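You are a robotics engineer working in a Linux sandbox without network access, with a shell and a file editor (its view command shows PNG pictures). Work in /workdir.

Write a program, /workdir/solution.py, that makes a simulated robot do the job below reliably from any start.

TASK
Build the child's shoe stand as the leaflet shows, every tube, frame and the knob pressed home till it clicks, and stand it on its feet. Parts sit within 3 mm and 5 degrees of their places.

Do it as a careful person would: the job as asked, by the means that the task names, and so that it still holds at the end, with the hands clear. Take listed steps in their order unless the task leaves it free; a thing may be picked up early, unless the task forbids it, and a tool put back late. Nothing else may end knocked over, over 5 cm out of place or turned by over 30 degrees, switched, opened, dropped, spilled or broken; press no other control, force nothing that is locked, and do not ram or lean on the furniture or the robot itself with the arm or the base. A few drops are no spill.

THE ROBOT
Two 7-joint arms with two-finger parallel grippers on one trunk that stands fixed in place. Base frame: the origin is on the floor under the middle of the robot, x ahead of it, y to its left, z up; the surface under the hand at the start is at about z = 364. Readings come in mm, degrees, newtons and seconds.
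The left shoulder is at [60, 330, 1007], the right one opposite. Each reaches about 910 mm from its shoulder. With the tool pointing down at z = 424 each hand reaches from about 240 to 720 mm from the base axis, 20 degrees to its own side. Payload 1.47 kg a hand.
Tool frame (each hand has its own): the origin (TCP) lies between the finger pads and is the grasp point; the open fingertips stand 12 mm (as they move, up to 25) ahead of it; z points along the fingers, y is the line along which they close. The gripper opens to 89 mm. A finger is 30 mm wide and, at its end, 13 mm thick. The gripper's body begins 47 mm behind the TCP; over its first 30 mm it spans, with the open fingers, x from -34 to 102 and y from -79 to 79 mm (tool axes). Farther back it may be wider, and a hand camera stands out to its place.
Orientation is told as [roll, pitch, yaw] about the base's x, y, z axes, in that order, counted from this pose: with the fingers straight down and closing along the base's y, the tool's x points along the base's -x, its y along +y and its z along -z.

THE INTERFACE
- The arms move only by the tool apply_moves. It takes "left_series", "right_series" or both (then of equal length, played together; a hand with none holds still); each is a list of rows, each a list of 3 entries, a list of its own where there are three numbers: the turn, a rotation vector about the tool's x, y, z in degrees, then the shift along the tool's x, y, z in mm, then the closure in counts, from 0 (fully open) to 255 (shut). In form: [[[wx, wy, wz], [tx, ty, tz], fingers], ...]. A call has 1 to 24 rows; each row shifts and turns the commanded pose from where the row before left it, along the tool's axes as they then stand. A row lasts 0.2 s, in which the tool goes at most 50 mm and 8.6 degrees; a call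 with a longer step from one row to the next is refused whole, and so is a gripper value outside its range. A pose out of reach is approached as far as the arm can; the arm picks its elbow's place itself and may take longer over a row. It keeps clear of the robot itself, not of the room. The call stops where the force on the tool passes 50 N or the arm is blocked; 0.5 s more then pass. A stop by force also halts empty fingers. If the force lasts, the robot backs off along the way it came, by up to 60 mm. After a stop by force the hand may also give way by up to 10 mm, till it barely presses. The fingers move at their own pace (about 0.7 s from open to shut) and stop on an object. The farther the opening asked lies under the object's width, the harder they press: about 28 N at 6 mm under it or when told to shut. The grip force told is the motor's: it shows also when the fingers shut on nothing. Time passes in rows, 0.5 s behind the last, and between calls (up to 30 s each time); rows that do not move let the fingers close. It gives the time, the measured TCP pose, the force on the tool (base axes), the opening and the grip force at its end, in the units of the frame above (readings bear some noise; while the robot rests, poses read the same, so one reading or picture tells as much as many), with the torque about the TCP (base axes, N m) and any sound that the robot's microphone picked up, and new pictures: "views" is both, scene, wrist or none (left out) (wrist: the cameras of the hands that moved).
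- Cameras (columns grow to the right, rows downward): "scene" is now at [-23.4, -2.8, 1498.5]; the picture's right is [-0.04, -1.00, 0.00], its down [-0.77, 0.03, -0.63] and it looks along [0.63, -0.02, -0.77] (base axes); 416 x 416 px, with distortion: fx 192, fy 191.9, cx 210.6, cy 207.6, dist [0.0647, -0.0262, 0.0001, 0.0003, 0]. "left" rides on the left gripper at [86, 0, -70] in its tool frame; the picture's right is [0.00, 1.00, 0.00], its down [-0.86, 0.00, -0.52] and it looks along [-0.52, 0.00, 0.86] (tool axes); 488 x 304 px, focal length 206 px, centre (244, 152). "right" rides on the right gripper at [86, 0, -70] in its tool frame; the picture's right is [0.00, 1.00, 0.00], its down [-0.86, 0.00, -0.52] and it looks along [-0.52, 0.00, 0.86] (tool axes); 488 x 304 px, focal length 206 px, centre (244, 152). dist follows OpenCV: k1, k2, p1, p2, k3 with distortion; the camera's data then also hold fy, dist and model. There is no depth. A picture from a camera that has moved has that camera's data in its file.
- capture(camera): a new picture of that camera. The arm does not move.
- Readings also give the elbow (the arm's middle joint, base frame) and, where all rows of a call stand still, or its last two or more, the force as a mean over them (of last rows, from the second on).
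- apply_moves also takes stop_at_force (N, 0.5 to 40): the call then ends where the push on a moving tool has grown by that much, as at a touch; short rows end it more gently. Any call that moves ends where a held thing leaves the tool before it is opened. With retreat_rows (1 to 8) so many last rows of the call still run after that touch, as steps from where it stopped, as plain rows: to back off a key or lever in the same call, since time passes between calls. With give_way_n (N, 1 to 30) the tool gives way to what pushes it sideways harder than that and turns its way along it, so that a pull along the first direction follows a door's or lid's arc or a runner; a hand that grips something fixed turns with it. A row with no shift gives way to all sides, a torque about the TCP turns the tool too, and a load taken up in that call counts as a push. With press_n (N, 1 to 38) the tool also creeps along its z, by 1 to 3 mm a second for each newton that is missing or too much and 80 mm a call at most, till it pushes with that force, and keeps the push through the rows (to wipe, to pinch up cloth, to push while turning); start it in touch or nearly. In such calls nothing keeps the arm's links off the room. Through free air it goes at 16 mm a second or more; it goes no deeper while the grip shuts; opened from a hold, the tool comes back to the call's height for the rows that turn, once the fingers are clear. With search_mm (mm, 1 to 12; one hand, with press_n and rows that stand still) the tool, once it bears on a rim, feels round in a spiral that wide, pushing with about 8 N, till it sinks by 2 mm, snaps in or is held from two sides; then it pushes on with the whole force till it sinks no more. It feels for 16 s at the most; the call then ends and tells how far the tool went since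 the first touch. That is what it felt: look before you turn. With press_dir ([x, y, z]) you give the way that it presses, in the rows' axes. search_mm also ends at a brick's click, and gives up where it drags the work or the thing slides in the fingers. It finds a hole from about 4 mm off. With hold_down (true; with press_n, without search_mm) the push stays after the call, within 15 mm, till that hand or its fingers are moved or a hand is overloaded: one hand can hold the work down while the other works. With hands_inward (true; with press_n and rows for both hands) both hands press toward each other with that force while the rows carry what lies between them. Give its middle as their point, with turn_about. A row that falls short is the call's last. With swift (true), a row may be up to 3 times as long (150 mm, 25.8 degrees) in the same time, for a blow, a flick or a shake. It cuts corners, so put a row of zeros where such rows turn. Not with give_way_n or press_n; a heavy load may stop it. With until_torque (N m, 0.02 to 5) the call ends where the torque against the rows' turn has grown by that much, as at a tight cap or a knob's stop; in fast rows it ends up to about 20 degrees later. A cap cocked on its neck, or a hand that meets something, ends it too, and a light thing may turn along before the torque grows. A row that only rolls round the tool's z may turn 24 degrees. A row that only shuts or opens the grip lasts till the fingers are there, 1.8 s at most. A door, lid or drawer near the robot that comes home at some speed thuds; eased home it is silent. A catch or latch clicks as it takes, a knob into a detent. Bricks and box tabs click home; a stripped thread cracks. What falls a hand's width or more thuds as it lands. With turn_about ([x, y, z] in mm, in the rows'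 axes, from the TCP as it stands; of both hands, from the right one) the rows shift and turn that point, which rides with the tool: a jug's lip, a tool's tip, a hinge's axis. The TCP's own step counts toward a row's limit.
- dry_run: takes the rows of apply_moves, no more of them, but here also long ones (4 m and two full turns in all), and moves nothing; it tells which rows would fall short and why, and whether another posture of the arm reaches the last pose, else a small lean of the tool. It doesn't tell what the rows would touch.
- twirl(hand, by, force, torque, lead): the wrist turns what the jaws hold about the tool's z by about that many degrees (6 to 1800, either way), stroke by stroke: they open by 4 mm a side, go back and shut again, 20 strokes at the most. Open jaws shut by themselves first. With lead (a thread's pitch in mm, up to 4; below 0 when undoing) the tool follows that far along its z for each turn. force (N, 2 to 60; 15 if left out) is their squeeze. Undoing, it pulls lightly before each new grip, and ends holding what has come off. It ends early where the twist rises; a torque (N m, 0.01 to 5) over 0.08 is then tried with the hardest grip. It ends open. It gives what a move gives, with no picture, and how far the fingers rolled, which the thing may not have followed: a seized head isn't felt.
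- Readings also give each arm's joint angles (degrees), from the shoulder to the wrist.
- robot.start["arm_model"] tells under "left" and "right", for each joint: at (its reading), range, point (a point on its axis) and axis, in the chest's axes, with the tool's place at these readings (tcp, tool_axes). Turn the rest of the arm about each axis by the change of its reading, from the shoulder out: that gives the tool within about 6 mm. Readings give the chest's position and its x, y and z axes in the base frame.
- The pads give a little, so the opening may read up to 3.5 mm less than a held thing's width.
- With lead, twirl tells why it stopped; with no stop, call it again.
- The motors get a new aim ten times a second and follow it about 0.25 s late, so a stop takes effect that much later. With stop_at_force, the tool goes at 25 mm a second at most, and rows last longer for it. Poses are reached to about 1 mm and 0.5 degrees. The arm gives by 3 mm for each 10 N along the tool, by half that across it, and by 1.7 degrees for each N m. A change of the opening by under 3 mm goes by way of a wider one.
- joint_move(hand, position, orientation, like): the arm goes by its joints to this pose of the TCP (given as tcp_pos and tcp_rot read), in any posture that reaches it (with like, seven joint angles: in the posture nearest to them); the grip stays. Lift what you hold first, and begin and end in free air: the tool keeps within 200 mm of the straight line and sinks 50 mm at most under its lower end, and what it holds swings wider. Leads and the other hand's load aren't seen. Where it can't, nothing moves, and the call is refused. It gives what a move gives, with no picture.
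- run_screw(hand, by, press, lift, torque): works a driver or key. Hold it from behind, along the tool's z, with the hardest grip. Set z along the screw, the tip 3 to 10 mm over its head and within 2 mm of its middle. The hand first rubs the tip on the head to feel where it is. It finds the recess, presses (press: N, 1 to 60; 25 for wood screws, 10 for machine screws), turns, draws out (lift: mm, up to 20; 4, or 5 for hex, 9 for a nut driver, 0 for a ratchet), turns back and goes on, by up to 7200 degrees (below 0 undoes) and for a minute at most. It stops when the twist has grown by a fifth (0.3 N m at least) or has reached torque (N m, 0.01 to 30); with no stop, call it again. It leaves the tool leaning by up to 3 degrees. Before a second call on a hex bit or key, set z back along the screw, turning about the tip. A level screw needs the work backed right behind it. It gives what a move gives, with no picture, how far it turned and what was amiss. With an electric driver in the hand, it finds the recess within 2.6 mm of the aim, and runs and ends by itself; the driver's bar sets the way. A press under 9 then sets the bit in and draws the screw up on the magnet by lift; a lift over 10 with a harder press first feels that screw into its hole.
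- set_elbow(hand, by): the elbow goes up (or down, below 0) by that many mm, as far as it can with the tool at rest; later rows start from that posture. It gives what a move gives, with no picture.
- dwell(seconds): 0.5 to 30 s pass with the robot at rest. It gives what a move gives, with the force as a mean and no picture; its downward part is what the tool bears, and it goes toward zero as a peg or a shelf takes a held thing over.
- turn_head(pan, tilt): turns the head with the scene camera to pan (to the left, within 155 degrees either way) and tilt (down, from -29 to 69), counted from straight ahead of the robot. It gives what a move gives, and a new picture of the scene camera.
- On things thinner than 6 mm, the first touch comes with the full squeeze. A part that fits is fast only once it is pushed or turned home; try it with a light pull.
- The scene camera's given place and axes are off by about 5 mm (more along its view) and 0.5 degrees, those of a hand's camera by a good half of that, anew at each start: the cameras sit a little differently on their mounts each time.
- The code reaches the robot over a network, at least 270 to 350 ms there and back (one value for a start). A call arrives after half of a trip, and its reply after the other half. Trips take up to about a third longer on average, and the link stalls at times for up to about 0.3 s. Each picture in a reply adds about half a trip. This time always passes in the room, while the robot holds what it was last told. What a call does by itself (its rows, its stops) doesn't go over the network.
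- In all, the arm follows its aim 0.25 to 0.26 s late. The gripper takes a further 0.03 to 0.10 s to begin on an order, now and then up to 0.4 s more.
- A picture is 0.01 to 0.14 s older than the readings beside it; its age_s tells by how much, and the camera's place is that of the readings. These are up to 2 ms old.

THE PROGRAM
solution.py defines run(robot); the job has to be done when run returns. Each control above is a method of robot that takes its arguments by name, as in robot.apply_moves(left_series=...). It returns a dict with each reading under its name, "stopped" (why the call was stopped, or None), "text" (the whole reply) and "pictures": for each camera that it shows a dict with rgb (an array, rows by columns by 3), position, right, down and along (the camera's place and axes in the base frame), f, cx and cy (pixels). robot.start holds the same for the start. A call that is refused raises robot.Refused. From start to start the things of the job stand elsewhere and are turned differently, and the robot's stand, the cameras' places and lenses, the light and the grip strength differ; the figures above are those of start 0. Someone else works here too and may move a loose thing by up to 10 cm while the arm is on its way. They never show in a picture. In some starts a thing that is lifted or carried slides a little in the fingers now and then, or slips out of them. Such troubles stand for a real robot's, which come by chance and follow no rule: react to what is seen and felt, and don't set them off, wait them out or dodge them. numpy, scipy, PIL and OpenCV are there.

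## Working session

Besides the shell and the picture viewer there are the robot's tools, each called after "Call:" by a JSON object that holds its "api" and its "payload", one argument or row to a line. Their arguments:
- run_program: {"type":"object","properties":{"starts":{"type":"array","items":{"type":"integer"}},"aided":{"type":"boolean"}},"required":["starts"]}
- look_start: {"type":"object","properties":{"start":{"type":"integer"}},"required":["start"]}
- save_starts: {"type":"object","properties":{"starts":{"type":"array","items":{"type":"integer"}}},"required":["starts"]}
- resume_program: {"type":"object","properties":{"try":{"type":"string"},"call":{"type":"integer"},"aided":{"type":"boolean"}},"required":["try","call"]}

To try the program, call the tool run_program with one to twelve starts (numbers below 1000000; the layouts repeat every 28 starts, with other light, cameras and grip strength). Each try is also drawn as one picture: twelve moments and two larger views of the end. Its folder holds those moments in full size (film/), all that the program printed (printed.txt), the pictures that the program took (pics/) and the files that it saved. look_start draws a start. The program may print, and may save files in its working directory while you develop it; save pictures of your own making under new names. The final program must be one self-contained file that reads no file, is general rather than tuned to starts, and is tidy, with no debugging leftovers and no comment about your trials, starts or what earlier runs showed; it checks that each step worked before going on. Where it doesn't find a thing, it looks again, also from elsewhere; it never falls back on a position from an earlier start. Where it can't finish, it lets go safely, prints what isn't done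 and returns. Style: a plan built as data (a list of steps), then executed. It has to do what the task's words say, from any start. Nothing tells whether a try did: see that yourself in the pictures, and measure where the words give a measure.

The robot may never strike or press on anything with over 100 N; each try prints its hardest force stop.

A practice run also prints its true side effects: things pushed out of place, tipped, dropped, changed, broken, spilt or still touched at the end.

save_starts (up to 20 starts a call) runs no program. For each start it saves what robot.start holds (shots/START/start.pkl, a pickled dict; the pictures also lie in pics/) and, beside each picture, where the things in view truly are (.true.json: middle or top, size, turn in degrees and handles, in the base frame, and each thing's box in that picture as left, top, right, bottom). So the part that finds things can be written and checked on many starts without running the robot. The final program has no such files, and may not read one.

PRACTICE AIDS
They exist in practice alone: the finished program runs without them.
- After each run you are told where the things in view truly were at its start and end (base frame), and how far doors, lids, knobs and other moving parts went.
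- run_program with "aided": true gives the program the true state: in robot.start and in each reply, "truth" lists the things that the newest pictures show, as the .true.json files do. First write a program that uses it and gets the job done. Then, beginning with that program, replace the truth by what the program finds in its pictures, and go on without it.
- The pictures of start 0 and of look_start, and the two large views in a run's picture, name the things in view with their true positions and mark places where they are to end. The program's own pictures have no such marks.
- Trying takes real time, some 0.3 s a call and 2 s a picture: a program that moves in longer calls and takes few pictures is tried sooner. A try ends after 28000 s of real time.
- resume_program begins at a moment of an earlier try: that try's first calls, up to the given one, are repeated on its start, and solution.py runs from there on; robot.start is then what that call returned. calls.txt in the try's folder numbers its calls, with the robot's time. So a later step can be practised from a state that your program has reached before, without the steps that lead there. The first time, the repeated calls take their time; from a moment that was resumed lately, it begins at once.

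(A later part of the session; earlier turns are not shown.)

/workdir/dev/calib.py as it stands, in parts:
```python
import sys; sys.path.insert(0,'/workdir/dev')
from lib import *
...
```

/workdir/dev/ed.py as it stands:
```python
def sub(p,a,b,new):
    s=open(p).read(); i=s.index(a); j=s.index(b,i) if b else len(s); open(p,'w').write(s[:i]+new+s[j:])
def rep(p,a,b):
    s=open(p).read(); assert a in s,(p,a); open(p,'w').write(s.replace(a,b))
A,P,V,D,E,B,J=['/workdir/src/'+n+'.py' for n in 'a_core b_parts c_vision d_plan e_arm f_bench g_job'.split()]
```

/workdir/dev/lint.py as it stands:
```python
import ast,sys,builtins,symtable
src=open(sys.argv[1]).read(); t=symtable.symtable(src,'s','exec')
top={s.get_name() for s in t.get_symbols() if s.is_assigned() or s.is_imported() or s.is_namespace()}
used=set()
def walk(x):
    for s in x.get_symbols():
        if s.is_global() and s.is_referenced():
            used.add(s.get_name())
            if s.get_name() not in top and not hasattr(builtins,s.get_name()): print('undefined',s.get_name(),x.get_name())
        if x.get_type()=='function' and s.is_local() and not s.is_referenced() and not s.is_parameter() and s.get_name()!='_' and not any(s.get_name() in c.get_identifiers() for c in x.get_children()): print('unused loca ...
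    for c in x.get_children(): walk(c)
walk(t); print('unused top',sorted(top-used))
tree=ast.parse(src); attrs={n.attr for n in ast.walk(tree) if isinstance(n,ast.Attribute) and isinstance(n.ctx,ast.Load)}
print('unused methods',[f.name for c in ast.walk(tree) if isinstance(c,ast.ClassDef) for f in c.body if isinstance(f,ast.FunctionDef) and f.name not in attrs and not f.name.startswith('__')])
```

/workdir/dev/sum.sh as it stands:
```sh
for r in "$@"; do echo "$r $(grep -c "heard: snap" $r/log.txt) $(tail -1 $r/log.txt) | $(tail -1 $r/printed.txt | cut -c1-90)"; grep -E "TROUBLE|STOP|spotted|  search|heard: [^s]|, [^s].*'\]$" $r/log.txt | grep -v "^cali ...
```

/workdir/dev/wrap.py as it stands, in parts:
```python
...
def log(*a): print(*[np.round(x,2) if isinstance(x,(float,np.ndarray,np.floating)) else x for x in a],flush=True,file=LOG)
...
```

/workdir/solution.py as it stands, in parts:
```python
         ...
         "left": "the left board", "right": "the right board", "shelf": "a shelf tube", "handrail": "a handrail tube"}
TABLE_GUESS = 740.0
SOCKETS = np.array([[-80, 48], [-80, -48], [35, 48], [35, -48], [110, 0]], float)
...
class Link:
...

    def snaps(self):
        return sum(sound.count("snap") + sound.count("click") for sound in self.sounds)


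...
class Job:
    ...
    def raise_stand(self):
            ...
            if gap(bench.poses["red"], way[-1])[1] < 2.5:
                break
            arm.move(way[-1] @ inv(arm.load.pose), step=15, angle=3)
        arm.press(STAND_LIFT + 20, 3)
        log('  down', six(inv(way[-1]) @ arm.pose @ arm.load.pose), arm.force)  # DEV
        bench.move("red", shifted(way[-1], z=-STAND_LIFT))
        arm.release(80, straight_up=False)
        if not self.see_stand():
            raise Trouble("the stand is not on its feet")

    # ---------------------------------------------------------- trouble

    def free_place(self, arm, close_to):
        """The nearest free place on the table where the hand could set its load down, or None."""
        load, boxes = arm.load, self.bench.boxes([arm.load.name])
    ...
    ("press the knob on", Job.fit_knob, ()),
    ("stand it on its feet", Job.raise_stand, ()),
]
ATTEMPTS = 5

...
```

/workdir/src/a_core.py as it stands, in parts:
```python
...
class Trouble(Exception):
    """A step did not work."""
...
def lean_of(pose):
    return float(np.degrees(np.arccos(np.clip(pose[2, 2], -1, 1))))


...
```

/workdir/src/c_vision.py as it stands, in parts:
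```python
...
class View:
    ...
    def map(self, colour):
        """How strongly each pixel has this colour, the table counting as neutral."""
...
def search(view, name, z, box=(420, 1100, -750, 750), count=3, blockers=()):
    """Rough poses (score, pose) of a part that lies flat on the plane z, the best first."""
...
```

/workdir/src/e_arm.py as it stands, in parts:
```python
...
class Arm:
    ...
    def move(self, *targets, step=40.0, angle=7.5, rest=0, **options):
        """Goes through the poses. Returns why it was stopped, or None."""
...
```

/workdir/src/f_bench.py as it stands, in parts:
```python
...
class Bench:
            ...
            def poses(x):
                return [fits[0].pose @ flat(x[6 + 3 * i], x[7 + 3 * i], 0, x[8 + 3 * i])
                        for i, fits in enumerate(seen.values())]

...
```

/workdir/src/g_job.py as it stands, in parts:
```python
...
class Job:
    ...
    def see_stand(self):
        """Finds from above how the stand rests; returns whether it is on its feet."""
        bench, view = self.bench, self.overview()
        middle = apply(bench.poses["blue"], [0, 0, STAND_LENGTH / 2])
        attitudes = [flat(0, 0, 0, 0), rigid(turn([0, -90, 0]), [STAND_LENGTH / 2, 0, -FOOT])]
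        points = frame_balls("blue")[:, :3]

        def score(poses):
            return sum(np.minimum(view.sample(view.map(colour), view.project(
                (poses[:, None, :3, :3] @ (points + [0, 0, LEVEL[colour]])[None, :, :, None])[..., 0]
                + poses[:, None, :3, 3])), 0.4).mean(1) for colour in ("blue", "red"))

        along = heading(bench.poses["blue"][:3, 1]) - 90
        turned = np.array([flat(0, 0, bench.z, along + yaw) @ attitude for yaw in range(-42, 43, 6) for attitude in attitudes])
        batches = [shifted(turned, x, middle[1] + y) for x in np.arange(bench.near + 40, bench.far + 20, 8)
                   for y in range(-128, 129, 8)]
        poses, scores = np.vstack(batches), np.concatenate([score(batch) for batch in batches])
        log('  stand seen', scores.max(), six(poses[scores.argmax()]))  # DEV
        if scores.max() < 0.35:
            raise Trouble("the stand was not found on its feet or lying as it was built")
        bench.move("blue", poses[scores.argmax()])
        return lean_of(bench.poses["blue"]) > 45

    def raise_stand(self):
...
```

Call:
{"api": "run_program", "payload": {
  "starts": [123456,234567,345678,456789,567890,678901,789012,890123,901234,112233,445566,778899],
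  "aided": true
}}

```text
start 123456: the program ran to its end; ended at 575 s after 294 calls; force stops 0; side effects: none; picture: runs/034_start123456/film.png
truly, at the start (base frame, mm): blue side frame middle [687.0, -67.0, 750.0], turned -88.0 degrees; shelf tube middle [675.0, 154.0, 815.0], turned -86.0 degrees; shelf tube middle [671.0, 201.0, 815.0], turned -86.0 degrees; shelf tube middle [668.0, 247.0, 815.0], turned -86.0 degrees; shelf tube middle [664.0, 294.0, 815.0], turned -86.0 degrees; handrail tube middle [661.0, 341.0, 815.0], turned -86.0 degrees; white middle frame middle [828.0, 178.0, 755.0], turned -88.0 degrees; shelf tube middle [663.0, -245.0, 815.0], turned -92.0 degrees; shelf tube middle [661.0, -292.0, 815.0], turned -92.0 degrees; shelf tube middle [660.0, -339.0, 815.0], turned -92.0 degrees; shelf tube middle [658.0, -386.0, 815.0], turned -92.0 degrees; handrail tube middle [657.0, -432.0, 815.0], turned -92.0 degrees; red side frame middle [842.0, -302.0, 755.0], turned -88.0 degrees; hanging knob middle [603.0, -432.0, 782.0], turned 146.0 degrees
truly, at the end (base frame, mm): blue side frame middle [568.0, -42.0, 865.0], turned 81.0 degrees; shelf tube middle [636.0, -91.0, 785.0], turned 86.0 degrees; shelf tube middle [636.0, 5.0, 785.0], turned -90.0 degrees; shelf tube middle [636.0, -91.0, 900.0], turned 89.0 degrees; shelf tube middle [636.0, 5.0, 900.0], turned -88.0 degrees; handrail tube middle [636.0, -42.0, 975.0], turned -90.0 degrees; white middle frame middle [709.0, -43.0, 865.0], turned 85.0 degrees; shelf tube middle [782.0, 5.0, 785.0], turned -90.0 degrees; shelf tube middle [782.0, -91.0, 785.0], turned -90.0 degrees; shelf tube middle [782.0, 5.0, 900.0], turned -90.0 degrees; shelf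 tube middle [782.0, -91.0, 900.0], turned -90.0 degrees; handrail tube middle [782.0, -43.0, 975.0], turned -90.0 degrees; red side frame middle [855.0, -43.0, 865.0], turned -86.0 degrees; parts board middle [629.0, -337.0, 753.0], turned -91.0 degrees
The shoe stand is built and stands on its feet.

start 234567: the program ran to its end; ended at 573 s after 289 calls; force stops 0; side effects: none; picture: runs/034_start234567/film.png
truly, at the start (base frame, mm): blue side frame middle [665.0, -12.0, 750.0], turned -89.0 degrees; shelf tube middle [666.0, 190.0, 815.0], turned -88.0 degrees; shelf tube middle [665.0, 237.0, 815.0], turned -88.0 degrees; shelf tube middle [664.0, 284.0, 815.0], turned -88.0 degrees; shelf tube middle [662.0, 331.0, 815.0], turned -88.0 degrees; handrail tube middle [661.0, 378.0, 815.0], turned -88.0 degrees; white middle frame middle [807.0, 232.0, 755.0], turned -89.0 degrees; shelf tube middle [660.0, -181.0, 815.0], turned -90.0 degrees; shelf tube middle [660.0, -228.0, 815.0], turned -90.0 degrees; shelf tube middle [660.0, -275.0, 815.0], turned -90.0 degrees; shelf tube middle [660.0, -322.0, 815.0], turned -90.0 degrees; handrail tube middle [660.0, -369.0, 815.0], turned -90.0 degrees; red side frame middle [819.0, -248.0, 755.0], turned -89.0 degrees; hanging knob middle [584.0, -170.0, 782.0], turned 85.0 degrees
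truly, at the end (base frame, mm): blue side frame middle [573.0, -10.0, 865.0], turned -74.0 degrees; shelf tube middle [641.0, -58.0, 785.0], turned -88.0 degrees; shelf tube middle [641.0, 38.0, 785.0], turned -90.0 degrees; shelf tube middle [641.0, -58.0, 900.0], turned 88.0 degrees; shelf tube middle [641.0, 38.0, 900.0], turned -89.0 degrees; handrail tube middle [641.0, -10.0, 975.0], turned -90.0 degrees; white middle frame middle [714.0, -10.0, 865.0], turned -40.0 degrees; shelf tube middle [787.0, 38.0, 785.0], turned -90.0 degrees; shelf tube middle [787.0, -58.0, 785.0], turned -90.0 degrees; shelf tube middle [787.0, 38.0, 900.0], turned -90.0 degrees; shelf tube middle [787.0, -58.0, 900.0], turned -90.0 degrees; handrail tube middle [787.0, -10.0, 975.0], turned -90.0 degrees; red side frame middle [860.0, -10.0, 865.0], turned 16.0 degrees; hanging knob middle [878.0, -10.0, 975.0], turned 90.0 degrees; parts board middle [633.0, 284.0, 753.0], turned -89.0 degrees; parts board middle [631.0, -275.0, 753.0], turned -90.0 degrees
The shoe stand is built and stands on its feet.

start 345678: the program ran to its end; ended at 549 s after 281 calls; force stops 0; side effects: none; picture: runs/034_start345678/film.png
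truly, at the start (base frame, mm): blue side frame middle [660.0, 5.0, 750.0], turned -90.0 degrees; shelf tube middle [673.0, 205.0, 815.0], turned -82.0 degrees; shelf tube middle [667.0, 251.0, 815.0], turned -82.0 degrees; shelf tube middle [661.0, 298.0, 815.0], turned -82.0 degrees; shelf tube middle [654.0, 345.0, 815.0], turned -82.0 degrees; handrail tube middle [648.0, 391.0, 815.0], turned -82.0 degrees; white middle frame middle [808.0, 245.0, 755.0], turned -90.0 degrees; shelf tube middle [660.0, -181.0, 815.0], turned -90.0 degrees; shelf tube middle [660.0, -228.0, 815.0], turned -90.0 degrees; shelf tube middle [660.0, -275.0, 815.0], turned -90.0 degrees; shelf tube middle [660.0, -322.0, 815.0], turned -90.0 degrees; handrail tube middle [660.0, -369.0, 815.0], turned -90.0 degrees; red side frame middle [864.0, -335.0, 755.0], turned 164.0 degrees; hanging knob middle [592.0, -305.0, 782.0], turned 73.0 degrees; parts board middle [631.0, 294.0, 753.0], turned -82.0 degrees
truly, at the end (base frame, mm): blue side frame middle [558.0, -7.0, 865.0], turned 87.0 degrees; shelf tube middle [626.0, -55.0, 785.0], turned -89.0 degrees; shelf tube middle [626.0, 41.0, 785.0], turned -90.0 degrees; shelf tube middle [626.0, -55.0, 900.0], turned 89.0 degrees; shelf tube middle [626.0, 41.0, 900.0], turned -90.0 degrees; handrail tube middle [626.0, -7.0, 975.0], turned -90.0 degrees; white middle frame middle [699.0, -7.0, 865.0], turned 90.0 degrees; shelf tube middle [773.0, 41.0, 785.0], turned -90.0 degrees; shelf tube middle [772.0, -55.0, 785.0], turned -90.0 degrees; shelf tube middle [773.0, 41.0, 900.0], turned -90.0 degrees; shelf tube middle [772.0, -55.0, 900.0], turned -90.0 degrees; handrail tube middle [772.0, -7.0, 975.0], turned -90.0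 degrees; red side frame middle [845.0, -8.0, 865.0], turned -90.0 degrees; hanging knob middle [864.0, -8.0, 975.0], turned 90.0 degrees; parts board middle [631.0, 294.0, 753.0], turned -82.0 degrees; parts board middle [630.0, -275.0, 753.0], turned -90.0 degrees
The shoe stand is built and stands on its feet.

start 456789: the program ran to its end; ended at 575 s after 302 calls; force stops 0; side effects: none; picture: runs/034_start456789/film.png
truly, at the start (base frame, mm): blue side frame middle [656.0, 9.0, 750.0], turned -83.0 degrees; shelf tube middle [650.0, 196.0, 815.0], turned -89.0 degrees; shelf tube middle [649.0, 243.0, 815.0], turned -89.0 degrees; shelf tube middle [648.0, 290.0, 815.0], turned -89.0 degrees; shelf tube middle [647.0, 337.0, 815.0], turned -89.0 degrees; handrail tube middle [646.0, 384.0, 815.0], turned -89.0 degrees; white middle frame middle [793.0, 285.0, 755.0], turned 91.0 degrees; shelf tube middle [656.0, -182.0, 815.0], turned -86.0 degrees; shelf tube middle [659.0, -229.0, 815.0], turned -86.0 degrees; shelf tube middle [663.0, -276.0, 815.0], turned -86.0 degrees; shelf tube middle [666.0, -323.0, 815.0], turned -86.0 degrees; handrail tube middle [669.0, -369.0, 815.0], turned -86.0 degrees; red side frame middle [834.0, -340.0, 755.0], turned 83.0 degrees; hanging knob middle [595.0, -210.0, 782.0], turned -86.0 degrees
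truly, at the end (base frame, mm): blue side frame middle [571.0, 8.0, 865.0], turned 97.0 degrees; shelf tube middle [638.0, -40.0, 785.0], turned -89.0 degrees; shelf tube middle [639.0, 56.0, 785.0], turned -90.0 degrees; shelf tube middle [638.0, -40.0, 900.0], turned 88.0 degrees; shelf tube middle [639.0, 56.0, 900.0], turned -90.0 degrees; handrail tube middle [639.0, 8.0, 975.0], turned -90.0 degrees; white middle frame middle [712.0, 7.0, 865.0], turned 101.0 degrees; shelf tube middle [785.0, -41.0, 785.0], turned -90.0 degrees; shelf tube middle [785.0, 55.0, 900.0], turned -90.0 degrees; shelf tube middle [785.0, -41.0, 900.0], turned -90.0 degrees; handrail tube middle [785.0, 7.0, 975.0], turned -90.0 degrees; red side frame middle [858.0, 6.0, 865.0], turned -97.0 degrees; hanging knob middle [876.0, 6.0, 975.0], turned -90.0 degrees; parts board middle [618.0, 289.0, 753.0], turned -89.0 degrees; parts board middle [633.0, -278.0, 753.0], turned -86.0 degrees
The shoe stand is built and stands on its feet.

start 567890: the program ran to its end; ended at 569 s after 290 calls; force stops 0; side effects: none; picture: runs/034_start567890/film.png
truly, at the start (base frame, mm): blue side frame middle [676.0, -3.0, 750.0], turned -80.0 degrees; shelf tube middle [638.0, 185.0, 815.0], turned -99.0 degrees; shelf tube middle [645.0, 231.0, 815.0], turned -99.0 degrees; shelf tube middle [653.0, 278.0, 815.0], turned -99.0 degrees; shelf tube middle [660.0, 324.0, 815.0], turned -99.0 degrees; handrail tube middle [667.0, 371.0, 815.0], turned -99.0 degrees; white middle frame middle [823.0, 301.0, 755.0], turned 88.0 degrees; shelf tube middle [669.0, -190.0, 815.0], turned -82.0 degrees; shelf tube middle [675.0, -237.0, 815.0], turned -82.0 degrees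; shelf tube middle [681.0, -283.0, 815.0], turned -82.0 degrees; shelf tube middle [688.0, -330.0, 815.0], turned -82.0 degrees; handrail tube middle [694.0, -376.0, 815.0], turned -82.0 degrees; red side frame middle [870.0, -341.0, 755.0], turned 82.0 degrees; hanging knob middle [611.0, -329.0, 782.0], turned -12.0 degrees; parts board middle [652.0, -287.0, 753.0], turned -82.0 degrees
truly, at the end (base frame, mm): blue side frame middle [572.0, -7.0, 865.0], turned -75.0 degrees; shelf tube middle [640.0, -55.0, 785.0], turned -88.0 degrees; shelf tube middle [641.0, 41.0, 785.0], turned -90.0 degrees; shelf tube middle [641.0, -55.0, 900.0], turned 87.0 degrees; shelf tube middle [641.0, 41.0, 900.0], turned -89.0 degrees; handrail tube middle [641.0, -7.0, 975.0], turned -90.0 degrees; white middle frame middle [714.0, -7.0, 865.0], turned -56.0 degrees; shelf tube middle [787.0, 41.0, 785.0], turned -93.0 degrees; shelf tube middle [787.0, -55.0, 785.0], turned -90.0 degrees; shelf tube middle [787.0, 41.0, 900.0], turned -90.0 degrees; shelf tube middle [787.0, -55.0, 900.0], turned -90.0 degrees; handrail tube middle [787.0, -7.0, 975.0], turned -90.0 degrees; red side frame middle [859.0, -7.0, 865.0], turned 19.0 degrees; hanging knob middle [878.0, -7.0, 975.0], turned 90.0 degrees; parts board middle [623.0, 282.0, 753.0], turned -99.0 degrees; parts board middle [651.0, -287.0, 753.0], turned -82.0 degrees
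The shoe stand is built and stands on its feet.

start 678901: the program ran to its end; ended at 567 s after 298 calls; force stops 0; side effects: none; picture: runs/034_start678901/film.png
truly, at the start (base frame, mm): blue side frame middle [681.0, 7.0, 750.0], turned -90.0 degrees; shelf tube middle [640.0, 204.0, 815.0], turned -95.0 degrees; shelf tube middle [644.0, 251.0, 815.0], turned -95.0 degrees; shelf tube middle [648.0, 298.0, 815.0], turned -95.0 degrees; shelf tube middle [652.0, 345.0, 815.0], turned -95.0 degrees; handrail tube middle [656.0, 391.0, 815.0], turned -95.0 degrees; white middle frame middle [828.0, 247.0, 755.0], turned -90.0 degrees; shelf tube middle [667.0, -180.0, 815.0], turned -90.0 degrees; shelf tube middle [667.0, -227.0, 815.0], turned -90.0 degrees; shelf tube middle [667.0, -274.0, 815.0], turned -90.0 degrees; shelf tube middle [666.0, -321.0, 815.0], turned -90.0 degrees; handrail tube middle [666.0, -368.0, 815.0], turned -90.0 degrees; red side frame middle [830.0, -233.0, 755.0], turned -90.0 degrees; hanging knob middle [602.0, -314.0, 782.0], turned 179.0 degrees
truly, at the end (base frame, mm): blue side frame middle [568.0, -4.0, 865.0], turned 76.0 degrees; shelf tube middle [637.0, -51.0, 785.0], turned -87.0 degrees; shelf tube middle [636.0, 45.0, 785.0], turned -89.0 degrees; shelf tube middle [637.0, -51.0, 900.0], turned 86.0 degrees; shelf tube middle [636.0, 45.0, 900.0], turned -89.0 degrees; handrail tube middle [636.0, -3.0, 975.0], turned -89.0 degrees; white middle frame middle [709.0, -2.0, 865.0], turned 50.0 degrees; shelf tube middle [783.0, -49.0, 785.0], turned -89.0 degrees; shelf tube middle [782.0, 47.0, 900.0], turned -89.0 degrees; shelf tube middle [783.0, -49.0, 900.0], turned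 -89.0 degrees; handrail tube middle [783.0, -1.0, 975.0], turned -89.0 degrees; red side frame middle [855.0, 0.0, 865.0], turned -21.0 degrees; hanging knob middle [874.0, 0.0, 975.0], turned -89.0 degrees; parts board middle [618.0, 300.0, 753.0], turned -95.0 degrees; parts board middle [637.0, -274.0, 753.0], turned -90.0 degrees
The shoe stand is built and stands on its feet.

start 789012: the program ran to its end; ended at 563 s after 283 calls; force stops 0; side effects: none; picture: runs/034_start789012/film.png
truly, at the start (base frame, mm): blue side frame middle [671.0, 3.0, 750.0], turned -90.0 degrees; shelf tube middle [651.0, 175.0, 815.0], turned -88.0 degrees; shelf tube middle [650.0, 222.0, 815.0], turned -88.0 degrees; shelf tube middle [648.0, 269.0, 815.0], turned -88.0 degrees; shelf tube middle [647.0, 316.0, 815.0], turned -88.0 degrees; handrail tube middle [646.0, 363.0, 815.0], turned -88.0 degrees; white middle frame middle [820.0, 243.0, 755.0], turned -90.0 degrees; shelf tube middle [678.0, -177.0, 815.0], turned -95.0 degrees; shelf tube middle [674.0, -223.0, 815.0], turned -95.0 degrees; shelf tube middle [671.0, -270.0, 815.0], turned -95.0 degrees; shelf tube middle [667.0, -317.0, 815.0], turned -95.0 degrees; red side frame middle [844.0, -315.0, 755.0], turned -101.0 degrees; hanging knob middle [600.0, -360.0, 782.0], turned -34.0 degrees; parts board middle [619.0, 268.0, 753.0], turned -88.0 degrees
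truly, at the end (base frame, mm): blue side frame middle [573.0, -8.0, 865.0], turned 83.0 degrees; shelf tube middle [641.0, -56.0, 785.0], turned -88.0 degrees; shelf tube middle [641.0, -56.0, 900.0], turned 89.0 degrees; white middle frame middle [714.0, -8.0, 865.0], turned 83.0 degrees; shelf tube middle [787.0, 40.0, 785.0], turned -90.0 degrees; shelf tube middle [787.0, -56.0, 785.0], turned -90.0 degrees; shelf tube middle [787.0, 40.0, 900.0], turned -90.0 degrees; shelf tube middle [787.0, -56.0, 900.0], turned -90.0 degrees; handrail tube middle [787.0, -8.0, 975.0], turned -90.0 degrees; red side frame middle [860.0, -8.0, 865.0], turned -82.0 degrees; hanging knob middle [878.0, -8.0, 975.0], turned 95.0 degrees; parts board middle [619.0, 268.0, 753.0], turned -88.0 degrees; parts board middle [641.0, -268.0, 753.0], turned -95.0 degrees
The shoe stand is built and stands on its feet.

start 890123: the program ran to its end; ended at 616 s after 321 calls; force stops 0; side effects: none; picture: runs/034_start890123/film.png
truly, at the start (base frame, mm): blue side frame middle [685.0, -9.0, 750.0], turned -3.0 degrees; shelf tube middle [626.0, 188.0, 815.0], turned -100.0 degrees; shelf tube middle [634.0, 234.0, 815.0], turned -100.0 degrees; shelf tube middle [643.0, 280.0, 815.0], turned -100.0 degrees; shelf tube middle [651.0, 326.0, 815.0], turned -100.0 degrees; handrail tube middle [660.0, 373.0, 815.0], turned -100.0 degrees; white middle frame middle [808.0, 245.0, 755.0], turned -90.0 degrees; shelf tube middle [669.0, -185.0, 815.0], turned -92.0 degrees; shelf tube middle [668.0, -232.0, 815.0], turned -92.0 degrees; shelf tube middle [666.0, -279.0, 815.0], turned -92.0 degrees; shelf tube middle [664.0, -326.0, 815.0], turned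 -92.0 degrees; handrail tube middle [662.0, -372.0, 815.0], turned -92.0 degrees; red side frame middle [857.0, -258.0, 755.0], turned -106.0 degrees; hanging knob middle [600.0, -192.0, 782.0], turned -137.0 degrees
truly, at the end (base frame, mm): blue side frame middle [556.0, 7.0, 865.0], turned 76.0 degrees; shelf tube middle [624.0, -41.0, 785.0], turned -89.0 degrees; shelf tube middle [624.0, 55.0, 785.0], turned -90.0 degrees; shelf tube middle [624.0, -41.0, 900.0], turned 87.0 degrees; shelf tube middle [624.0, 55.0, 900.0], turned -88.0 degrees; handrail tube middle [624.0, 8.0, 975.0], turned -90.0 degrees; white middle frame middle [697.0, 7.0, 865.0], turned 39.0 degrees; shelf tube middle [770.0, -41.0, 785.0], turned -90.0 degrees; shelf tube middle [771.0, 55.0, 900.0], turned -90.0 degrees; shelf tube middle [770.0, -41.0, 900.0], turned -90.0 degrees; handrail tube middle [771.0, 7.0, 975.0], turned -90.0 degrees; red side frame middle [843.0, 7.0, 865.0], turned -38.0 degrees; hanging knob middle [862.0, 7.0, 975.0], turned -90.0 degrees; parts board middle [614.0, 289.0, 753.0], turned -100.0 degrees; parts board middle [636.0, -277.0, 753.0], turned -92.0 degrees
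The shoe stand is built and stands on its feet.

start 901234: the program ran to its end; ended at 648 s after 332 calls; force stops 0; side effects: none; picture: runs/034_start901234/film.png
truly, at the start (base frame, mm): blue side frame middle [694.0, -77.0, 750.0], turned -92.0 degrees; shelf tube middle [662.0, 102.0, 815.0], turned -93.0 degrees; shelf tube middle [665.0, 148.0, 815.0], turned -93.0 degrees; shelf tube middle [667.0, 195.0, 815.0], turned -93.0 degrees; shelf tube middle [670.0, 242.0, 815.0], turned -93.0 degrees; handrail tube middle [672.0, 289.0, 815.0], turned -93.0 degrees; white middle frame middle [850.0, 158.0, 755.0], turned -92.0 degrees; shelf tube middle [656.0, -273.0, 815.0], turned -84.0 degrees; shelf tube middle [660.0, -319.0, 815.0], turned -84.0 degrees; shelf tube middle [665.0, -366.0, 815.0], turned -84.0 degrees; shelf tube middle [670.0, -413.0, 815.0], turned -84.0 degrees; handrail tube middle [675.0, -460.0, 815.0], turned -84.0 degrees; red side frame middle [835.0, -321.0, 755.0], turned -92.0 degrees; hanging knob middle [593.0, -375.0, 782.0], turned 142.0 degrees
truly, at the end (base frame, mm): blue side frame middle [571.0, -52.0, 865.0], turned 89.0 degrees; shelf tube middle [639.0, -100.0, 785.0], turned 88.0 degrees; shelf tube middle [639.0, -4.0, 785.0], turned -89.0 degrees; shelf tube middle [639.0, -100.0, 900.0], turned 90.0 degrees; shelf tube middle [639.0, -4.0, 900.0], turned -87.0 degrees; handrail tube middle [639.0, -52.0, 975.0], turned -90.0 degrees; white middle frame middle [712.0, -52.0, 865.0], turned 90.0 degrees; shelf tube middle [785.0, -4.0, 785.0], turned -90.0 degrees; shelf tube middle [785.0, -100.0, 785.0], turned -90.0 degrees; shelf tube middle [785.0, -4.0, 900.0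], turned -90.0 degrees; handrail tube middle [785.0, -52.0, 975.0], turned -90.0 degrees; red side frame middle [858.0, -52.0, 865.0], turned -90.0 degrees; hanging knob middle [876.0, -52.0, 975.0], turned 89.0 degrees; parts board middle [635.0, -369.0, 753.0], turned -84.0 degrees
The shoe stand is built and stands on its feet.

start 112233: the program ran to its end; ended at 556 s after 292 calls; force stops 0; side effects: none; picture: runs/034_start112233/film.png
truly, at the start (base frame, mm): blue side frame middle [691.0, -96.0, 750.0], turned -88.0 degrees; shelf tube middle [658.0, 83.0, 815.0], turned -91.0 degrees; shelf tube middle [659.0, 130.0, 815.0], turned -91.0 degrees; shelf tube middle [660.0, 177.0, 815.0], turned -91.0 degrees; shelf tube middle [661.0, 224.0, 815.0], turned -91.0 degrees; handrail tube middle [662.0, 271.0, 815.0], turned -91.0 degrees; white middle frame middle [830.0, 150.0, 755.0], turned -88.0 degrees; shelf tube middle [673.0, -270.0, 815.0], turned -92.0 degrees; shelf tube middle [671.0, -317.0, 815.0], turned -92.0 degrees; shelf tube middle [669.0, -364.0, 815.0], turned -92.0 degrees; shelf tube middle [668.0, -411.0, 815.0], turned -92.0 degrees; handrail tube middle [666.0, -458.0, 815.0], turned -92.0 degrees; red side frame middle [847.0, -330.0, 755.0], turned -88.0 degrees; hanging knob middle [621.0, -302.0, 782.0], turned -141.0 degrees
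truly, at the end (base frame, mm): blue side frame middle [576.0, -73.0, 865.0], turned 76.0 degrees; shelf tube middle [644.0, -121.0, 785.0], turned 89.0 degrees; shelf tube middle [644.0, -25.0, 785.0], turned -88.0 degrees; shelf tube middle [644.0, -121.0, 900.0], turned 90.0 degrees; shelf tube middle [644.0, -25.0, 900.0], turned 88.0 degrees; handrail tube middle [644.0, -72.0, 975.0], turned -90.0 degrees; white middle frame middle [717.0, -73.0, 865.0], turned 66.0 degrees; shelf tube middle [790.0, -25.0, 785.0], turned -90.0 degrees; shelf tube middle [790.0, -121.0, 785.0], turned -90.0 degrees; shelf tube middle [790.0, -25.0, 900.0], turned -90.0 degrees; handrail tube middle [790.0, -72.0, 975.0], turned -90.0 degrees; red side frame middle [862.0, -73.0, 865.0], turned -40.0 degrees; hanging knob middle [881.0, -73.0, 975.0], turned -90.0 degrees; parts board middle [639.0, -363.0, 753.0], turned -92.0 degrees
The shoe stand is built and stands on its feet.

start 445566: the program ran to its end; ended at 567 s after 289 calls; force stops 0; side effects: none; picture: runs/034_start445566/film.png
truly, at the start (base frame, mm): blue side frame middle [695.0, -86.0, 750.0], turned -91.0 degrees; shelf tube middle [639.0, 90.0, 815.0], turned -85.0 degrees; shelf tube middle [635.0, 136.0, 815.0], turned -85.0 degrees; shelf tube middle [632.0, 183.0, 815.0], turned -85.0 degrees; shelf tube middle [628.0, 230.0, 815.0], turned -85.0 degrees; handrail tube middle [624.0, 277.0, 815.0], turned -85.0 degrees; white middle frame middle [848.0, 151.0, 755.0], turned -91.0 degrees; shelf tube middle [654.0, -268.0, 815.0], turned -85.0 degrees; shelf tube middle [658.0, -315.0, 815.0], turned -85.0 degrees; shelf tube middle [662.0, -362.0, 815.0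], turned -85.0 degrees; shelf tube middle [665.0, -408.0, 815.0], turned -85.0 degrees; handrail tube middle [669.0, -455.0, 815.0], turned -85.0 degrees; red side frame middle [837.0, -329.0, 755.0], turned -91.0 degrees; hanging knob middle [617.0, -301.0, 782.0], turned 140.0 degrees; parts board middle [632.0, -364.0, 753.0], turned -85.0 degrees
truly, at the end (base frame, mm): blue side frame middle [573.0, -71.0, 865.0], turned 78.0 degrees; shelf tube middle [641.0, -120.0, 785.0], turned 89.0 degrees; shelf tube middle [641.0, -24.0, 785.0], turned -89.0 degrees; shelf tube middle [641.0, -120.0, 900.0], turned 89.0 degrees; shelf tube middle [641.0, -24.0, 900.0], turned 88.0 degrees; handrail tube middle [641.0, -72.0, 975.0], turned -90.0 degrees; white middle frame middle [714.0, -72.0, 865.0], turned -73.0 degrees; shelf tube middle [788.0, -25.0, 785.0], turned -90.0 degrees; shelf tube middle [787.0, -121.0, 785.0], turned -90.0 degrees; handrail tube middle [787.0, -73.0, 975.0], turned -90.0 degrees; red side frame middle [860.0, -73.0, 865.0], turned 34.0 degrees; hanging knob middle [878.0, -73.0, 975.0], turned 90.0 degrees; parts board middle [632.0, -364.0, 753.0], turned -85.0 degrees
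The shoe stand is built and stands on its feet.

start 778899: the program ran to its end; ended at 627 s after 332 calls; force stops 0; side effects: none; picture: runs/034_start778899/film.png
truly, at the start (base frame, mm): blue side frame middle [660.0, -95.0, 750.0], turned -90.0 degrees; shelf tube middle [628.0, 83.0, 815.0], turned -106.0 degrees; shelf tube middle [641.0, 129.0, 815.0], turned -106.0 degrees; shelf tube middle [653.0, 174.0, 815.0], turned -106.0 degrees; shelf tube middle [666.0, 219.0, 815.0], turned -106.0 degrees; handrail tube middle [679.0, 264.0, 815.0], turned -106.0 degrees; white middle frame middle [840.0, 244.0, 755.0], turned 83.0 degrees; shelf tube middle [678.0, -274.0, 815.0], turned -92.0 degrees; shelf tube middle [676.0, -321.0, 815.0], turned -92.0 degrees; shelf tube middle [674.0, -368.0, 815.0], turned -92.0 degrees; shelf tube middle [673.0, -415.0, 815.0], turned -92.0 degrees; handrail tube middle [671.0, -462.0, 815.0], turned -92.0 degrees; red side frame middle [808.0, -335.0, 755.0], turned -90.0 degrees; hanging knob middle [604.0, -339.0, 782.0], turned -90.0 degrees; parts board middle [644.0, -367.0, 753.0], turned -92.0 degrees
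truly, at the end (base frame, mm): blue side frame middle [570.0, -60.0, 865.0], turned -96.0 degrees; shelf tube middle [638.0, -108.0, 785.0], turned 89.0 degrees; shelf tube middle [638.0, -12.0, 785.0], turned -89.0 degrees; shelf tube middle [638.0, -108.0, 900.0], turned 90.0 degrees; shelf tube middle [638.0, -12.0, 900.0], turned 87.0 degrees; handrail tube middle [638.0, -60.0, 975.0], turned -90.0 degrees; white middle frame middle [711.0, -60.0, 865.0], turned -98.0 degrees; shelf tube middle [784.0, -108.0, 785.0], turned -90.0 degrees; shelf tube middle [784.0, -12.0, 900.0], turned -90.0 degrees; shelf tube middle [784.0, -108.0, 900.0], turned -90.0 degrees; handrail tube middle [784.0, -60.0, 975.0], turned -90.0 degrees; red side frame middle [856.0, -60.0, 865.0], turned 95.0 degrees; parts board middle [644.0, -367.0, 753.0], turned -92.0 degrees
The shoe stand is built and stands on its feet.
```

```bash
cd /workdir; W=130 N=8 bash dev/sum.sh runs/034*; ls runs | tail -3; tail -3 solution.py
```

```text
runs/034_start112233 13 end 292 913 | The shoe stand is built and stands on its feet.
runs/034_start123456 13 end 294 906 | The shoe stand is built and stands on its feet.
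runs/034_start234567 13 end 289 908 | The shoe stand is built and stands on its feet.
runs/034_start345678 13 end 281 858 | The shoe stand is built and stands on its feet.
runs/034_start445566 13 end 289 900 | The shoe stand is built and stands on its feet.
runs/034_start456789 13 end 302 942 | The shoe stand is built and stands on its feet.
runs/034_start567890 13 end 290 893 | The shoe stand is built and stands on its feet.
runs/034_start678901 13 end 298 894 | The shoe stand is built and stands on its feet.
         spotted blue 258 0.97 [-25.16 -73.69   0.4 ]
runs/034_start778899 13 end 332 1044 | The shoe stand is built and stands on its feet.
        search [-5.03 -0.63  4.08] [ 1.  -3.2  6.9] 0
runs/034_start789012 13 end 283 897 | The shoe stand is built and stands on its feet.
runs/034_start890123 13 end 321 975 | The shoe stand is built and stands on its feet.
runs/034_start901234 13 end 332 1030 | The shoe stand is built and stands on its feet.
         spotted white 519 0.94 [-36.79  36.38   0.07]
         # 144 STOP stopped in row 7 (left hand): the held thing left the tool; the commanded pose is now the measured one
      TROUBLE 144 the white frame slipped from the fingers
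         # 301 STOP stopped in row 3 (right hand): it sank and bears again, or is held from two sides; the commanded pose is now the mea
        search [-1.49  2.45  1.17] [ 0.9 -0.2  1.6] 0
034_start789012
034_start890123
034_start901234
    rec=Rec(robot)
    try: real_run(rec); log('end',rec.n,round(time.time()-T0))
    finally: pickle.dump(rec.log,open('log.pkl','wb'))
```

```bash
cd /workdir; for r in 778899 901234; do grep -B9 -A8 "  search" runs/034_start$r/log.txt | cut -c1-130; echo; done; python - <<'E'
import glob,re,collections
C=collections.Counter();N=collections.Counter()
for f in glob.glob('/workdir/runs/03[0-4]_*/log.txt'):
    t=open(f).read()
    for m in re.finditer(r'== (\d+) [^\n]*\n(.*?)(?=\n== |\Z)',t,re.S):
        s=int(m.group(1)); b=m.group(2)
        if re.search('DROP|LEAN|PIVOT|slipped',b): continue
        N[s]+=1; C[s]+= len(re.findall(r'  press',b))>1
print({s:(C[s],N[s]) for s in sorted(N)})
E
```

```text
  elbow [328.0, 436.5, 1084.3] [329.4, 409.2, 1097.5] (0.7348469228349659, 0.09999999999999838) [-20.6, 62.8, 26.3, 64.5, 11.6, 26
  took white 12.0 [ 0.07 -0.73  0.39  0.19  0.   -0.1 ]
  in hand [-0.79 -0.02  1.59 -0.26  0.82 -0.6 ] 244 0.72 12.0
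  in hand [ 0.01  0.5  -7.7   1.95  5.94  1.65] 214 0.67 12.0
   see blue 143 0.99 [-1.08  0.58  0.28]
  press 5 [ 0.98 -0.48  6.74] [-0.4  0.2  0.6] 12.0 0
  in hand [-0.05  0.31 -0.54  0.28  2.14  0.03] 216 0.71 12.0
   see blue 80 0.99 [-1.01 -0.02  0.32]
  press 5 [ 0.67 -0.73  8.08] [-0.1  0.7  0.9] 12.0 0
  search [-5.03 -0.63  4.08] [ 1.  -3.2  6.9] 0
  in hand [-1.5  -0.68  3.28 -1.71  1.   -0.99] 229 0.73 12.0
   see blue 93 0.94 [ 4.94 -4.27  0.65]
  press 5 [ 1.07 -0.64  3.01] [-0.4 -0.4  0.4] 12.4 0
  press 10 [ 0.97 -1.04  1.41] [ 1.  -0.4  0.5] 12.4 0
  press 18 [ 0.67 -1.04  0.71] [ 0.1 -0.4  2.6] 12.4 0
  regrip 11.7
   # 179 ['heard: snap']
  press 18 [0.87 0.56 0.81] [-1.2  1.1  1.3] 11.7 1

   see red 412 0.94 [-0.25 -0.65  0.27]
== 14 press the knob on call 281 t 529.5 801
   see knob 34 0.94 [ 0.02 -0.79 -0.  ]
  took knob 26.9 [ 0.73  0.24 -1.56 -0.19 -0.2  -0.03]
   see red 445 0.96 [ 0.32 -0.5   0.14]
  press 10 [-0.53  0.65 10.98] [0.6 0.3 0.8] 26.9 0
   see red 448 0.96 [-0.33 -0.29  0.05]
  press 10 [-0.49 -0.05 11.77] [-0.1 -0.3  1.6] 26.9 0
   # 301 STOP stopped in row 3 (right hand): it sank and bears again, or is held from two sides; the commanded pose is now the mea
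  search [-1.49  2.45  1.17] [ 0.9 -0.2  1.6] 0
  press 20 [-1.19  2.55  0.77] [-2.1 -1.5  3.5] 26.9 0
  regrip 27.1
   # 306 ['heard: snap']
  press 20 [-0.19 -0.45  0.67] [-0.9 -1.6  0.8] 27.1 1
== 15 stand it on its feet call 308 t 576.5 878
  stand seen 0.38 [684.   -54.01 740.     0.     0.   179.13]
  find red [ 684.    -54.01 1022.  ] [ 678.39  -53.66 1022.      0.      0.   -179.58] 364 0.97
  raise right [110.   0. 190.] 180.0 120.0

{0: (0, 60), 1: (0, 53), 2: (0, 59), 3: (1, 59), 4: (0, 59), 5: (0, 60), 6: (1, 58), 7: (2, 42), 8: (2, 58), 9: (1, 57), 10: (0, 57), 11: (0, 58), 12: (1, 56), 13: (2, 42), 14: (4, 55), 15: (0, 35)}
```

```bash
cd /workdir; python - <<'E'
import glob,re,numpy as np
ly=[];st=[];bad=[]
for f in sorted(glob.glob('/workdir/runs/0[23]*/log.txt')):
    L=open(f).read().split('\n')
    for i,l in enumerate(L):
        m=re.match(r'  stand seen ([\d.]+) \[(.*)\]',l)
        if m:
            v=list(map(float,m.group(2).split())); s=float(m.group(1))
            if L[i+1].startswith('TROUBLE') and 'not found' in L[i+1]: bad.append((s,f[14:-8]))
            else: (ly if v[2]<800 else st).append((s,f[14:-8]))
print('lying',len(ly),sorted(ly)[:8],np.median([s for s,_ in ly]),max(ly))
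print('standing',len(st),sorted(st)[:6],np.median([s for s,_ in st]))
print('rejected',sorted(set(bad)))
E
```

```text
lying 87 [(0.37, '031_start419'), (0.38, '034_start901234'), (0.39, '030_start3001'), (0.39, '030_start3003'), (0.39, '031_start410'), (0.39, '031_start411'), (0.39, '032_start411'), (0.39, '032_start413')] 0.43 (0.57, '023_start700050')
standing 68 [(0.36, '031_start412'), (0.59, '022_start50036'), (0.61, '031_start418'), (0.63, '031_start408'), (0.63, '031_start410'), (0.63, '032_start418')] 0.71
rejected [(0.03, '031_start411'), (0.05, '031_start411'), (0.09, '031_start413'), (0.1, '031_start413'), (0.11, '031_start413'), (0.12, '031_start413'), (0.2, '032_start411'), (0.21, '032_start411'), (0.21, '032_start419'), (0.22, '032_start419'), (0.23, '032_start419'), (0.25, '032_start419'), (0.27, '031_start409'), (0.3, '031_start409'), (0.31, '031_start409'), (0.33, '031_start415'), (0.34, '023_start700050'), (0.35, '023_start700050')]
```

```bash
cd /workdir; cat > /tmp/e.py <<'E'
import sys; sys.path.insert(0,'/workdir/dev')
from ed import *
rep(J,'''        if scores.max() < 0.35:
            raise Trouble("the stand was not found on its feet or lying as it was built")
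        bench.move("blue", poses[scores.argmax()])
        return lean_of(bench.poses["blue"]) > 45
''','''        best = poses[scores.argmax()]
        upright = lean_of(best) > 45
        if scores.max() < (0.45 if upright else 0.29):      # as it lies, the blue frame is mostly hidden
            raise Trouble("the stand was not found on its feet or lying as it was built")
        bench.move("blue", best)
        return upright
''')
E
python /tmp/e.py; grep -n "031_start412" -r /dev/null; awk '/== 15 /,0' runs/031_start412/log.txt | cut -c1-140 | head -20
cat > /tmp/m.py <<'E'
import glob,re,numpy as np
def pct(name,v,th):
    v=np.array(v); print(f'{name:28s} n={len(v)} min={v.min():.2f} p1={np.percentile(v,1):.2f} p5={np.percentile(v,5):.2f} med={np.median(v):.2f} max={v.max():.2f} | {th}')
T=[open(f).read() for f in sorted(glob.glob('/workdir/runs/03[0-4]_*/log.txt'))]
A='\n'.join(T)
ih=[(int(a),float(b)) for a,b in re.findall(r'in hand \[.*?\] (\d+) ([\d.]+)',A)]
pct('in hand count',[a for a,b in ih],60); pct('in hand share',[b for a,b in ih],0.5)
for n in ('blue','white','red','left','right','knob'):
    s=[(int(a),float(b)) for a,b in re.findall(r'   see %s (\d+) ([\d.]+)'%n,A)]
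    s=[x for x in s if x[1]>0.3]
    pct('see %s count'%n,[a for a,b in s],''); pct('see %s share'%n,[b for a,b in s],0.55)
st=[sorted(map(float,m.split())) for m in re.findall(r'stock \w+ \d+ \S+ \[(.*?)\]',A)]
pct('stock margin',[s[1]-s[0] for s in st],0)
print(sorted((round(s[1]-s[0],2),s[0]) for s in st)[:6])
print(set(re.findall(r'stock (\w+ \d+ \S+)',A)))
for n,w in (('shelf',13),('handrail',18),('knob',27.5),('blue',11.6),('white',11.6),('red',11.6)):
    pct('took '+n,[x for x in map(float,re.findall(r'took %s ([\d.]+)'%n,A)) if x>2],w)
print([ (m) for m in sorted(set(re.findall(r'\]\} (\d+\.0 \d+\.0)',A)))])
E
python /tmp/m.py
```

```text
== 15 stand it on its feet call 335 t 649.5 748
  stand seen 0.5 [649.5  103.85 740.     0.     0.   172.79]
  find red [ 649.5   103.85 1022.  ] [ 647.95  104.73 1022.      0.      0.    172.98] 346 0.97
  raise left [110.   0. 190.] 180.0 120.0
DROP red call 349 row 4 of 18
   # 349 ['heard: pop']
   # 349 STOP stopped in row 18 (left hand): the arm was blocked (hand on something outside); the commanded pose is now the measured one
   # 350 ['heard: snap']
TROUBLE 350 the red frame slipped from the fingers
  recover red 5.1 [ 757.16   88.47 1069.21  179.1   -36.5    -6.9 ]
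  stand seen 0.36 [659.07  59.06 865.   172.98 -90.     0.  ]
end 359 800
in hand count                n=473 min=187.00 p1=210.48 p5=236.00 med=444.00 max=547.00 | 60
in hand share                n=473 min=0.51 p1=0.63 p5=0.65 med=0.87 max=0.99 | 0.5
see blue count               n=504 min=19.00 p1=23.03 p5=41.00 med=255.00 max=583.00 | 
see blue share               n=504 min=0.70 p1=0.72 p5=0.75 med=0.89 max=0.99 | 0.55
see white count              n=522 min=13.00 p1=17.21 p5=26.05 med=216.50 max=572.00 | 
see white share              n=522 min=0.59 p1=0.64 p5=0.67 med=0.84 max=0.99 | 0.55
see red count                n=224 min=361.00 p1=370.46 p5=379.15 med=435.50 max=523.00 | 
see red share                n=224 min=0.71 p1=0.74 p5=0.77 med=0.91 max=0.99 | 0.55
see left count               n=301 min=100.00 p1=107.00 p5=113.00 med=159.00 max=184.00 | 
see left share               n=301 min=0.82 p1=0.91 p5=0.95 med=1.00 max=1.00 | 0.55
see right count              n=311 min=29.00 p1=37.00 p5=44.50 med=145.00 max=184.00 | 
see right share              n=311 min=0.63 p1=0.90 p5=0.98 med=1.00 max=1.00 | 0.55
see knob count               n=57 min=30.00 p1=30.56 p5=31.00 med=34.00 max=36.00 | 
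see knob share               n=57 min=0.83 p1=0.85 p5=0.86 med=0.94 max=1.00 | 0.55
stock margin                 n=123 min=0.10 p1=0.16 p5=0.24 med=0.39 max=0.53 | 0
[(0.1, 0.68), (0.16, 0.28), (0.17, 0.36), (0.17, 0.44), (0.18, 0.34), (0.19, 0.5)]
{'right 0 94.0', 'left 0 -94.0'}
took shelf                   n=478 min=12.00 p1=12.40 p5=12.50 med=12.80 max=13.20 | 13
took handrail                n=119 min=17.60 p1=17.62 p5=17.79 med=18.00 max=18.50 | 18
took knob                    n=56 min=26.50 p1=26.50 p5=26.68 med=27.00 max=27.80 | 27.5
took blue                    n=65 min=11.50 p1=11.56 p5=11.70 med=12.00 max=12.40 | 11.6
took white                   n=80 min=11.70 p1=11.70 p5=11.70 med=12.00 max=12.30 | 11.6
took red                     n=87 min=11.70 p1=11.79 p5=11.80 med=12.00 max=12.40 | 11.6
['508.0 908.0', '508.0 944.0', '508.0 948.0', '508.0 952.0', '508.0 956.0', '508.0 960.0', '508.0 964.0', '512.0 912.0', '512.0 916.0', '512.0 928.0', '512.0 936.0', '512.0 940.0', '512.0 944.0', '512.0 948.0', '512.0 952.0', '512.0 956.0', '512.0 960.0', '512.0 964.0', '512.0 968.0', '516.0 952.0', '516.0 960.0', '560.0 1004.0', '560.0 1008.0', '560.0 1012.0']
```

```bash
cd /workdir; grep -h "heard" runs/0*/log.txt | sed 's/.*heard: //; s/..$//' | sort | uniq -c | sort -rn | head -12; for f in $(grep -l "pop" runs/0[1-3]*/log.txt); do awk -v f=$f '/^== /{s=$2} /pop/{print f, "step", s, $0}' $f; done | cut -c1-110
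```

```text
   2014 snap
     82 thud
     18 thud, thud
     14 thud, thud, thud
      9 thud, thud, thud, thud
      9 pop
      2 sn
      1 pop, thud
runs/023_start700050/log.txt step 15    # 704 ['heard: pop']
runs/031_start409/log.txt step 15    # 348 ['heard: pop']
runs/031_start411/log.txt step 15    # 354 ['heard: pop']
runs/031_start412/log.txt step 15    # 349 ['heard: pop']
runs/031_start413/log.txt step 15    # 361 ['heard: pop']
runs/031_start415/log.txt step 15    # 414 ['heard: pop']
runs/031_start418/log.txt step 15    # 372 ['heard: pop']
runs/031_start419/log.txt step 15    # 422 ['heard: pop']
runs/032_start411/log.txt step 15    # 298 ['heard: pop, thud']
runs/032_start419/log.txt step 15    # 368 ['heard: pop']
```

```bash
cd /workdir; cat > /tmp/e.py <<'E'
import sys; sys.path.insert(0,'/workdir/dev')
from ed import *
rep(E,'''    def snaps(self):
        return sum(sound.count("snap") + sound.count("click") for sound in self.sounds)
''','''    def heard(self, *kinds):
        return sum(sound.count(word) for sound in self.sounds for word in kinds)

    def snaps(self):
        return self.heard("snap", "click")
''')
rep(J,'''            raise Trouble("the stand is not on its feet")
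''','''            raise Trouble("the stand is not on its feet")

    def check_joints(self):
        if self.link.heard("pop"):
            raise Trouble("a joint was heard coming apart")
''')
rep(J,'''    ("stand it on its feet", Job.raise_stand, ()),
''','''    ("stand it on its feet", Job.raise_stand, ()),
    ("make sure that every joint has held", Job.check_joints, ()),
''')
E
python /tmp/e.py; sed -i 's/TABLE_GUESS/TABLE_HEIGHT/g' src/*.py
cat > dev/final.py <<'E'
import glob
src=''.join(open(f).read() for f in sorted(glob.glob('/workdir/src/*.py')))
out=''.join(l for l in src.splitlines(True) if not l.rstrip().endswith('# DEV'))
compile(out,'solution.py','exec')
open('/workdir/solution.py','w').write(out.rstrip('\n')+'\n')
E
python dev/final.py; wc -l solution.py; grep -nE "DEV|[^.a-z_]log\(|six\(|open\(|pickle|truth|dev_|print\(" solution.py; python dev/lint.py solution.py | grep -v "unused local"; awk 'length>130' solution.py | wc -l; grep -n "#" solution.py | grep -v -- "-----" | cut -c1-170; python -c "import solution; print(len(solution.PLAN))"; cp -r src bak/src_035; cp solution.py bak/final_035.py
```

```text
1914 solution.py
1912:            print(f"Stopped: {trouble}. Not done: " + "; ".join(step[0] for step in PLAN[number:]) + ".")
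1914:    print("The shoe stand is built and stands on its feet.")
unused top ['frame_shape', 'run']
unused methods ['force']
0
129:# A frame's own axes: x from the feet to the apex, z up from its underside.
130:# A tube's own axes: z along it from its lower end.
169:        self.lying = lying      # its own axes as it lies on the origin
170:        self.blur = blur        # by how many pixels its edges may seem off
176:    if colour == "white":       # only its top faces stand out from the table
589:TUBE_GRIP = TUBE_LENGTH - 14        # where a tube is held, from its lower end
705:        if abs(facing(hand, a) - facing(hand, b)) > 120:       # the wrist must turn by way of its middle
798:        self.offset = np.zeros(3)       # the camera's data place the tool better than the readings
927:END_FOR_END = flat(SOCKETS[0, 0] + SOCKETS[2, 0], 0, 0, 180)       # a frame looks much the same turned so
929:HANDY_X = 695.0      # up to here both hands reach all of the stand as it lies
947:        self.astray = {}        # things that may lie anyhow, and about where
1435:        else:                                   # it is in, but has slid in the fingers: a new grip sets that right
1455:        handy = []      # places from which one move would take it there
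1622:        held = held @ flat(0, 0, 0, heading(inv(held)[:3, 1]) - 90)     # its y along the line of the pads
1706:        if "knob" in bench.astray:      # it may have dropped onto its peg
1710:            if lean_of(pose) > 45:      # tilting the hand outward will set it upright
1780:        if scores.max() < (0.45 if upright else 0.29):      # as it lies, the blue frame is mostly hidden
17
```

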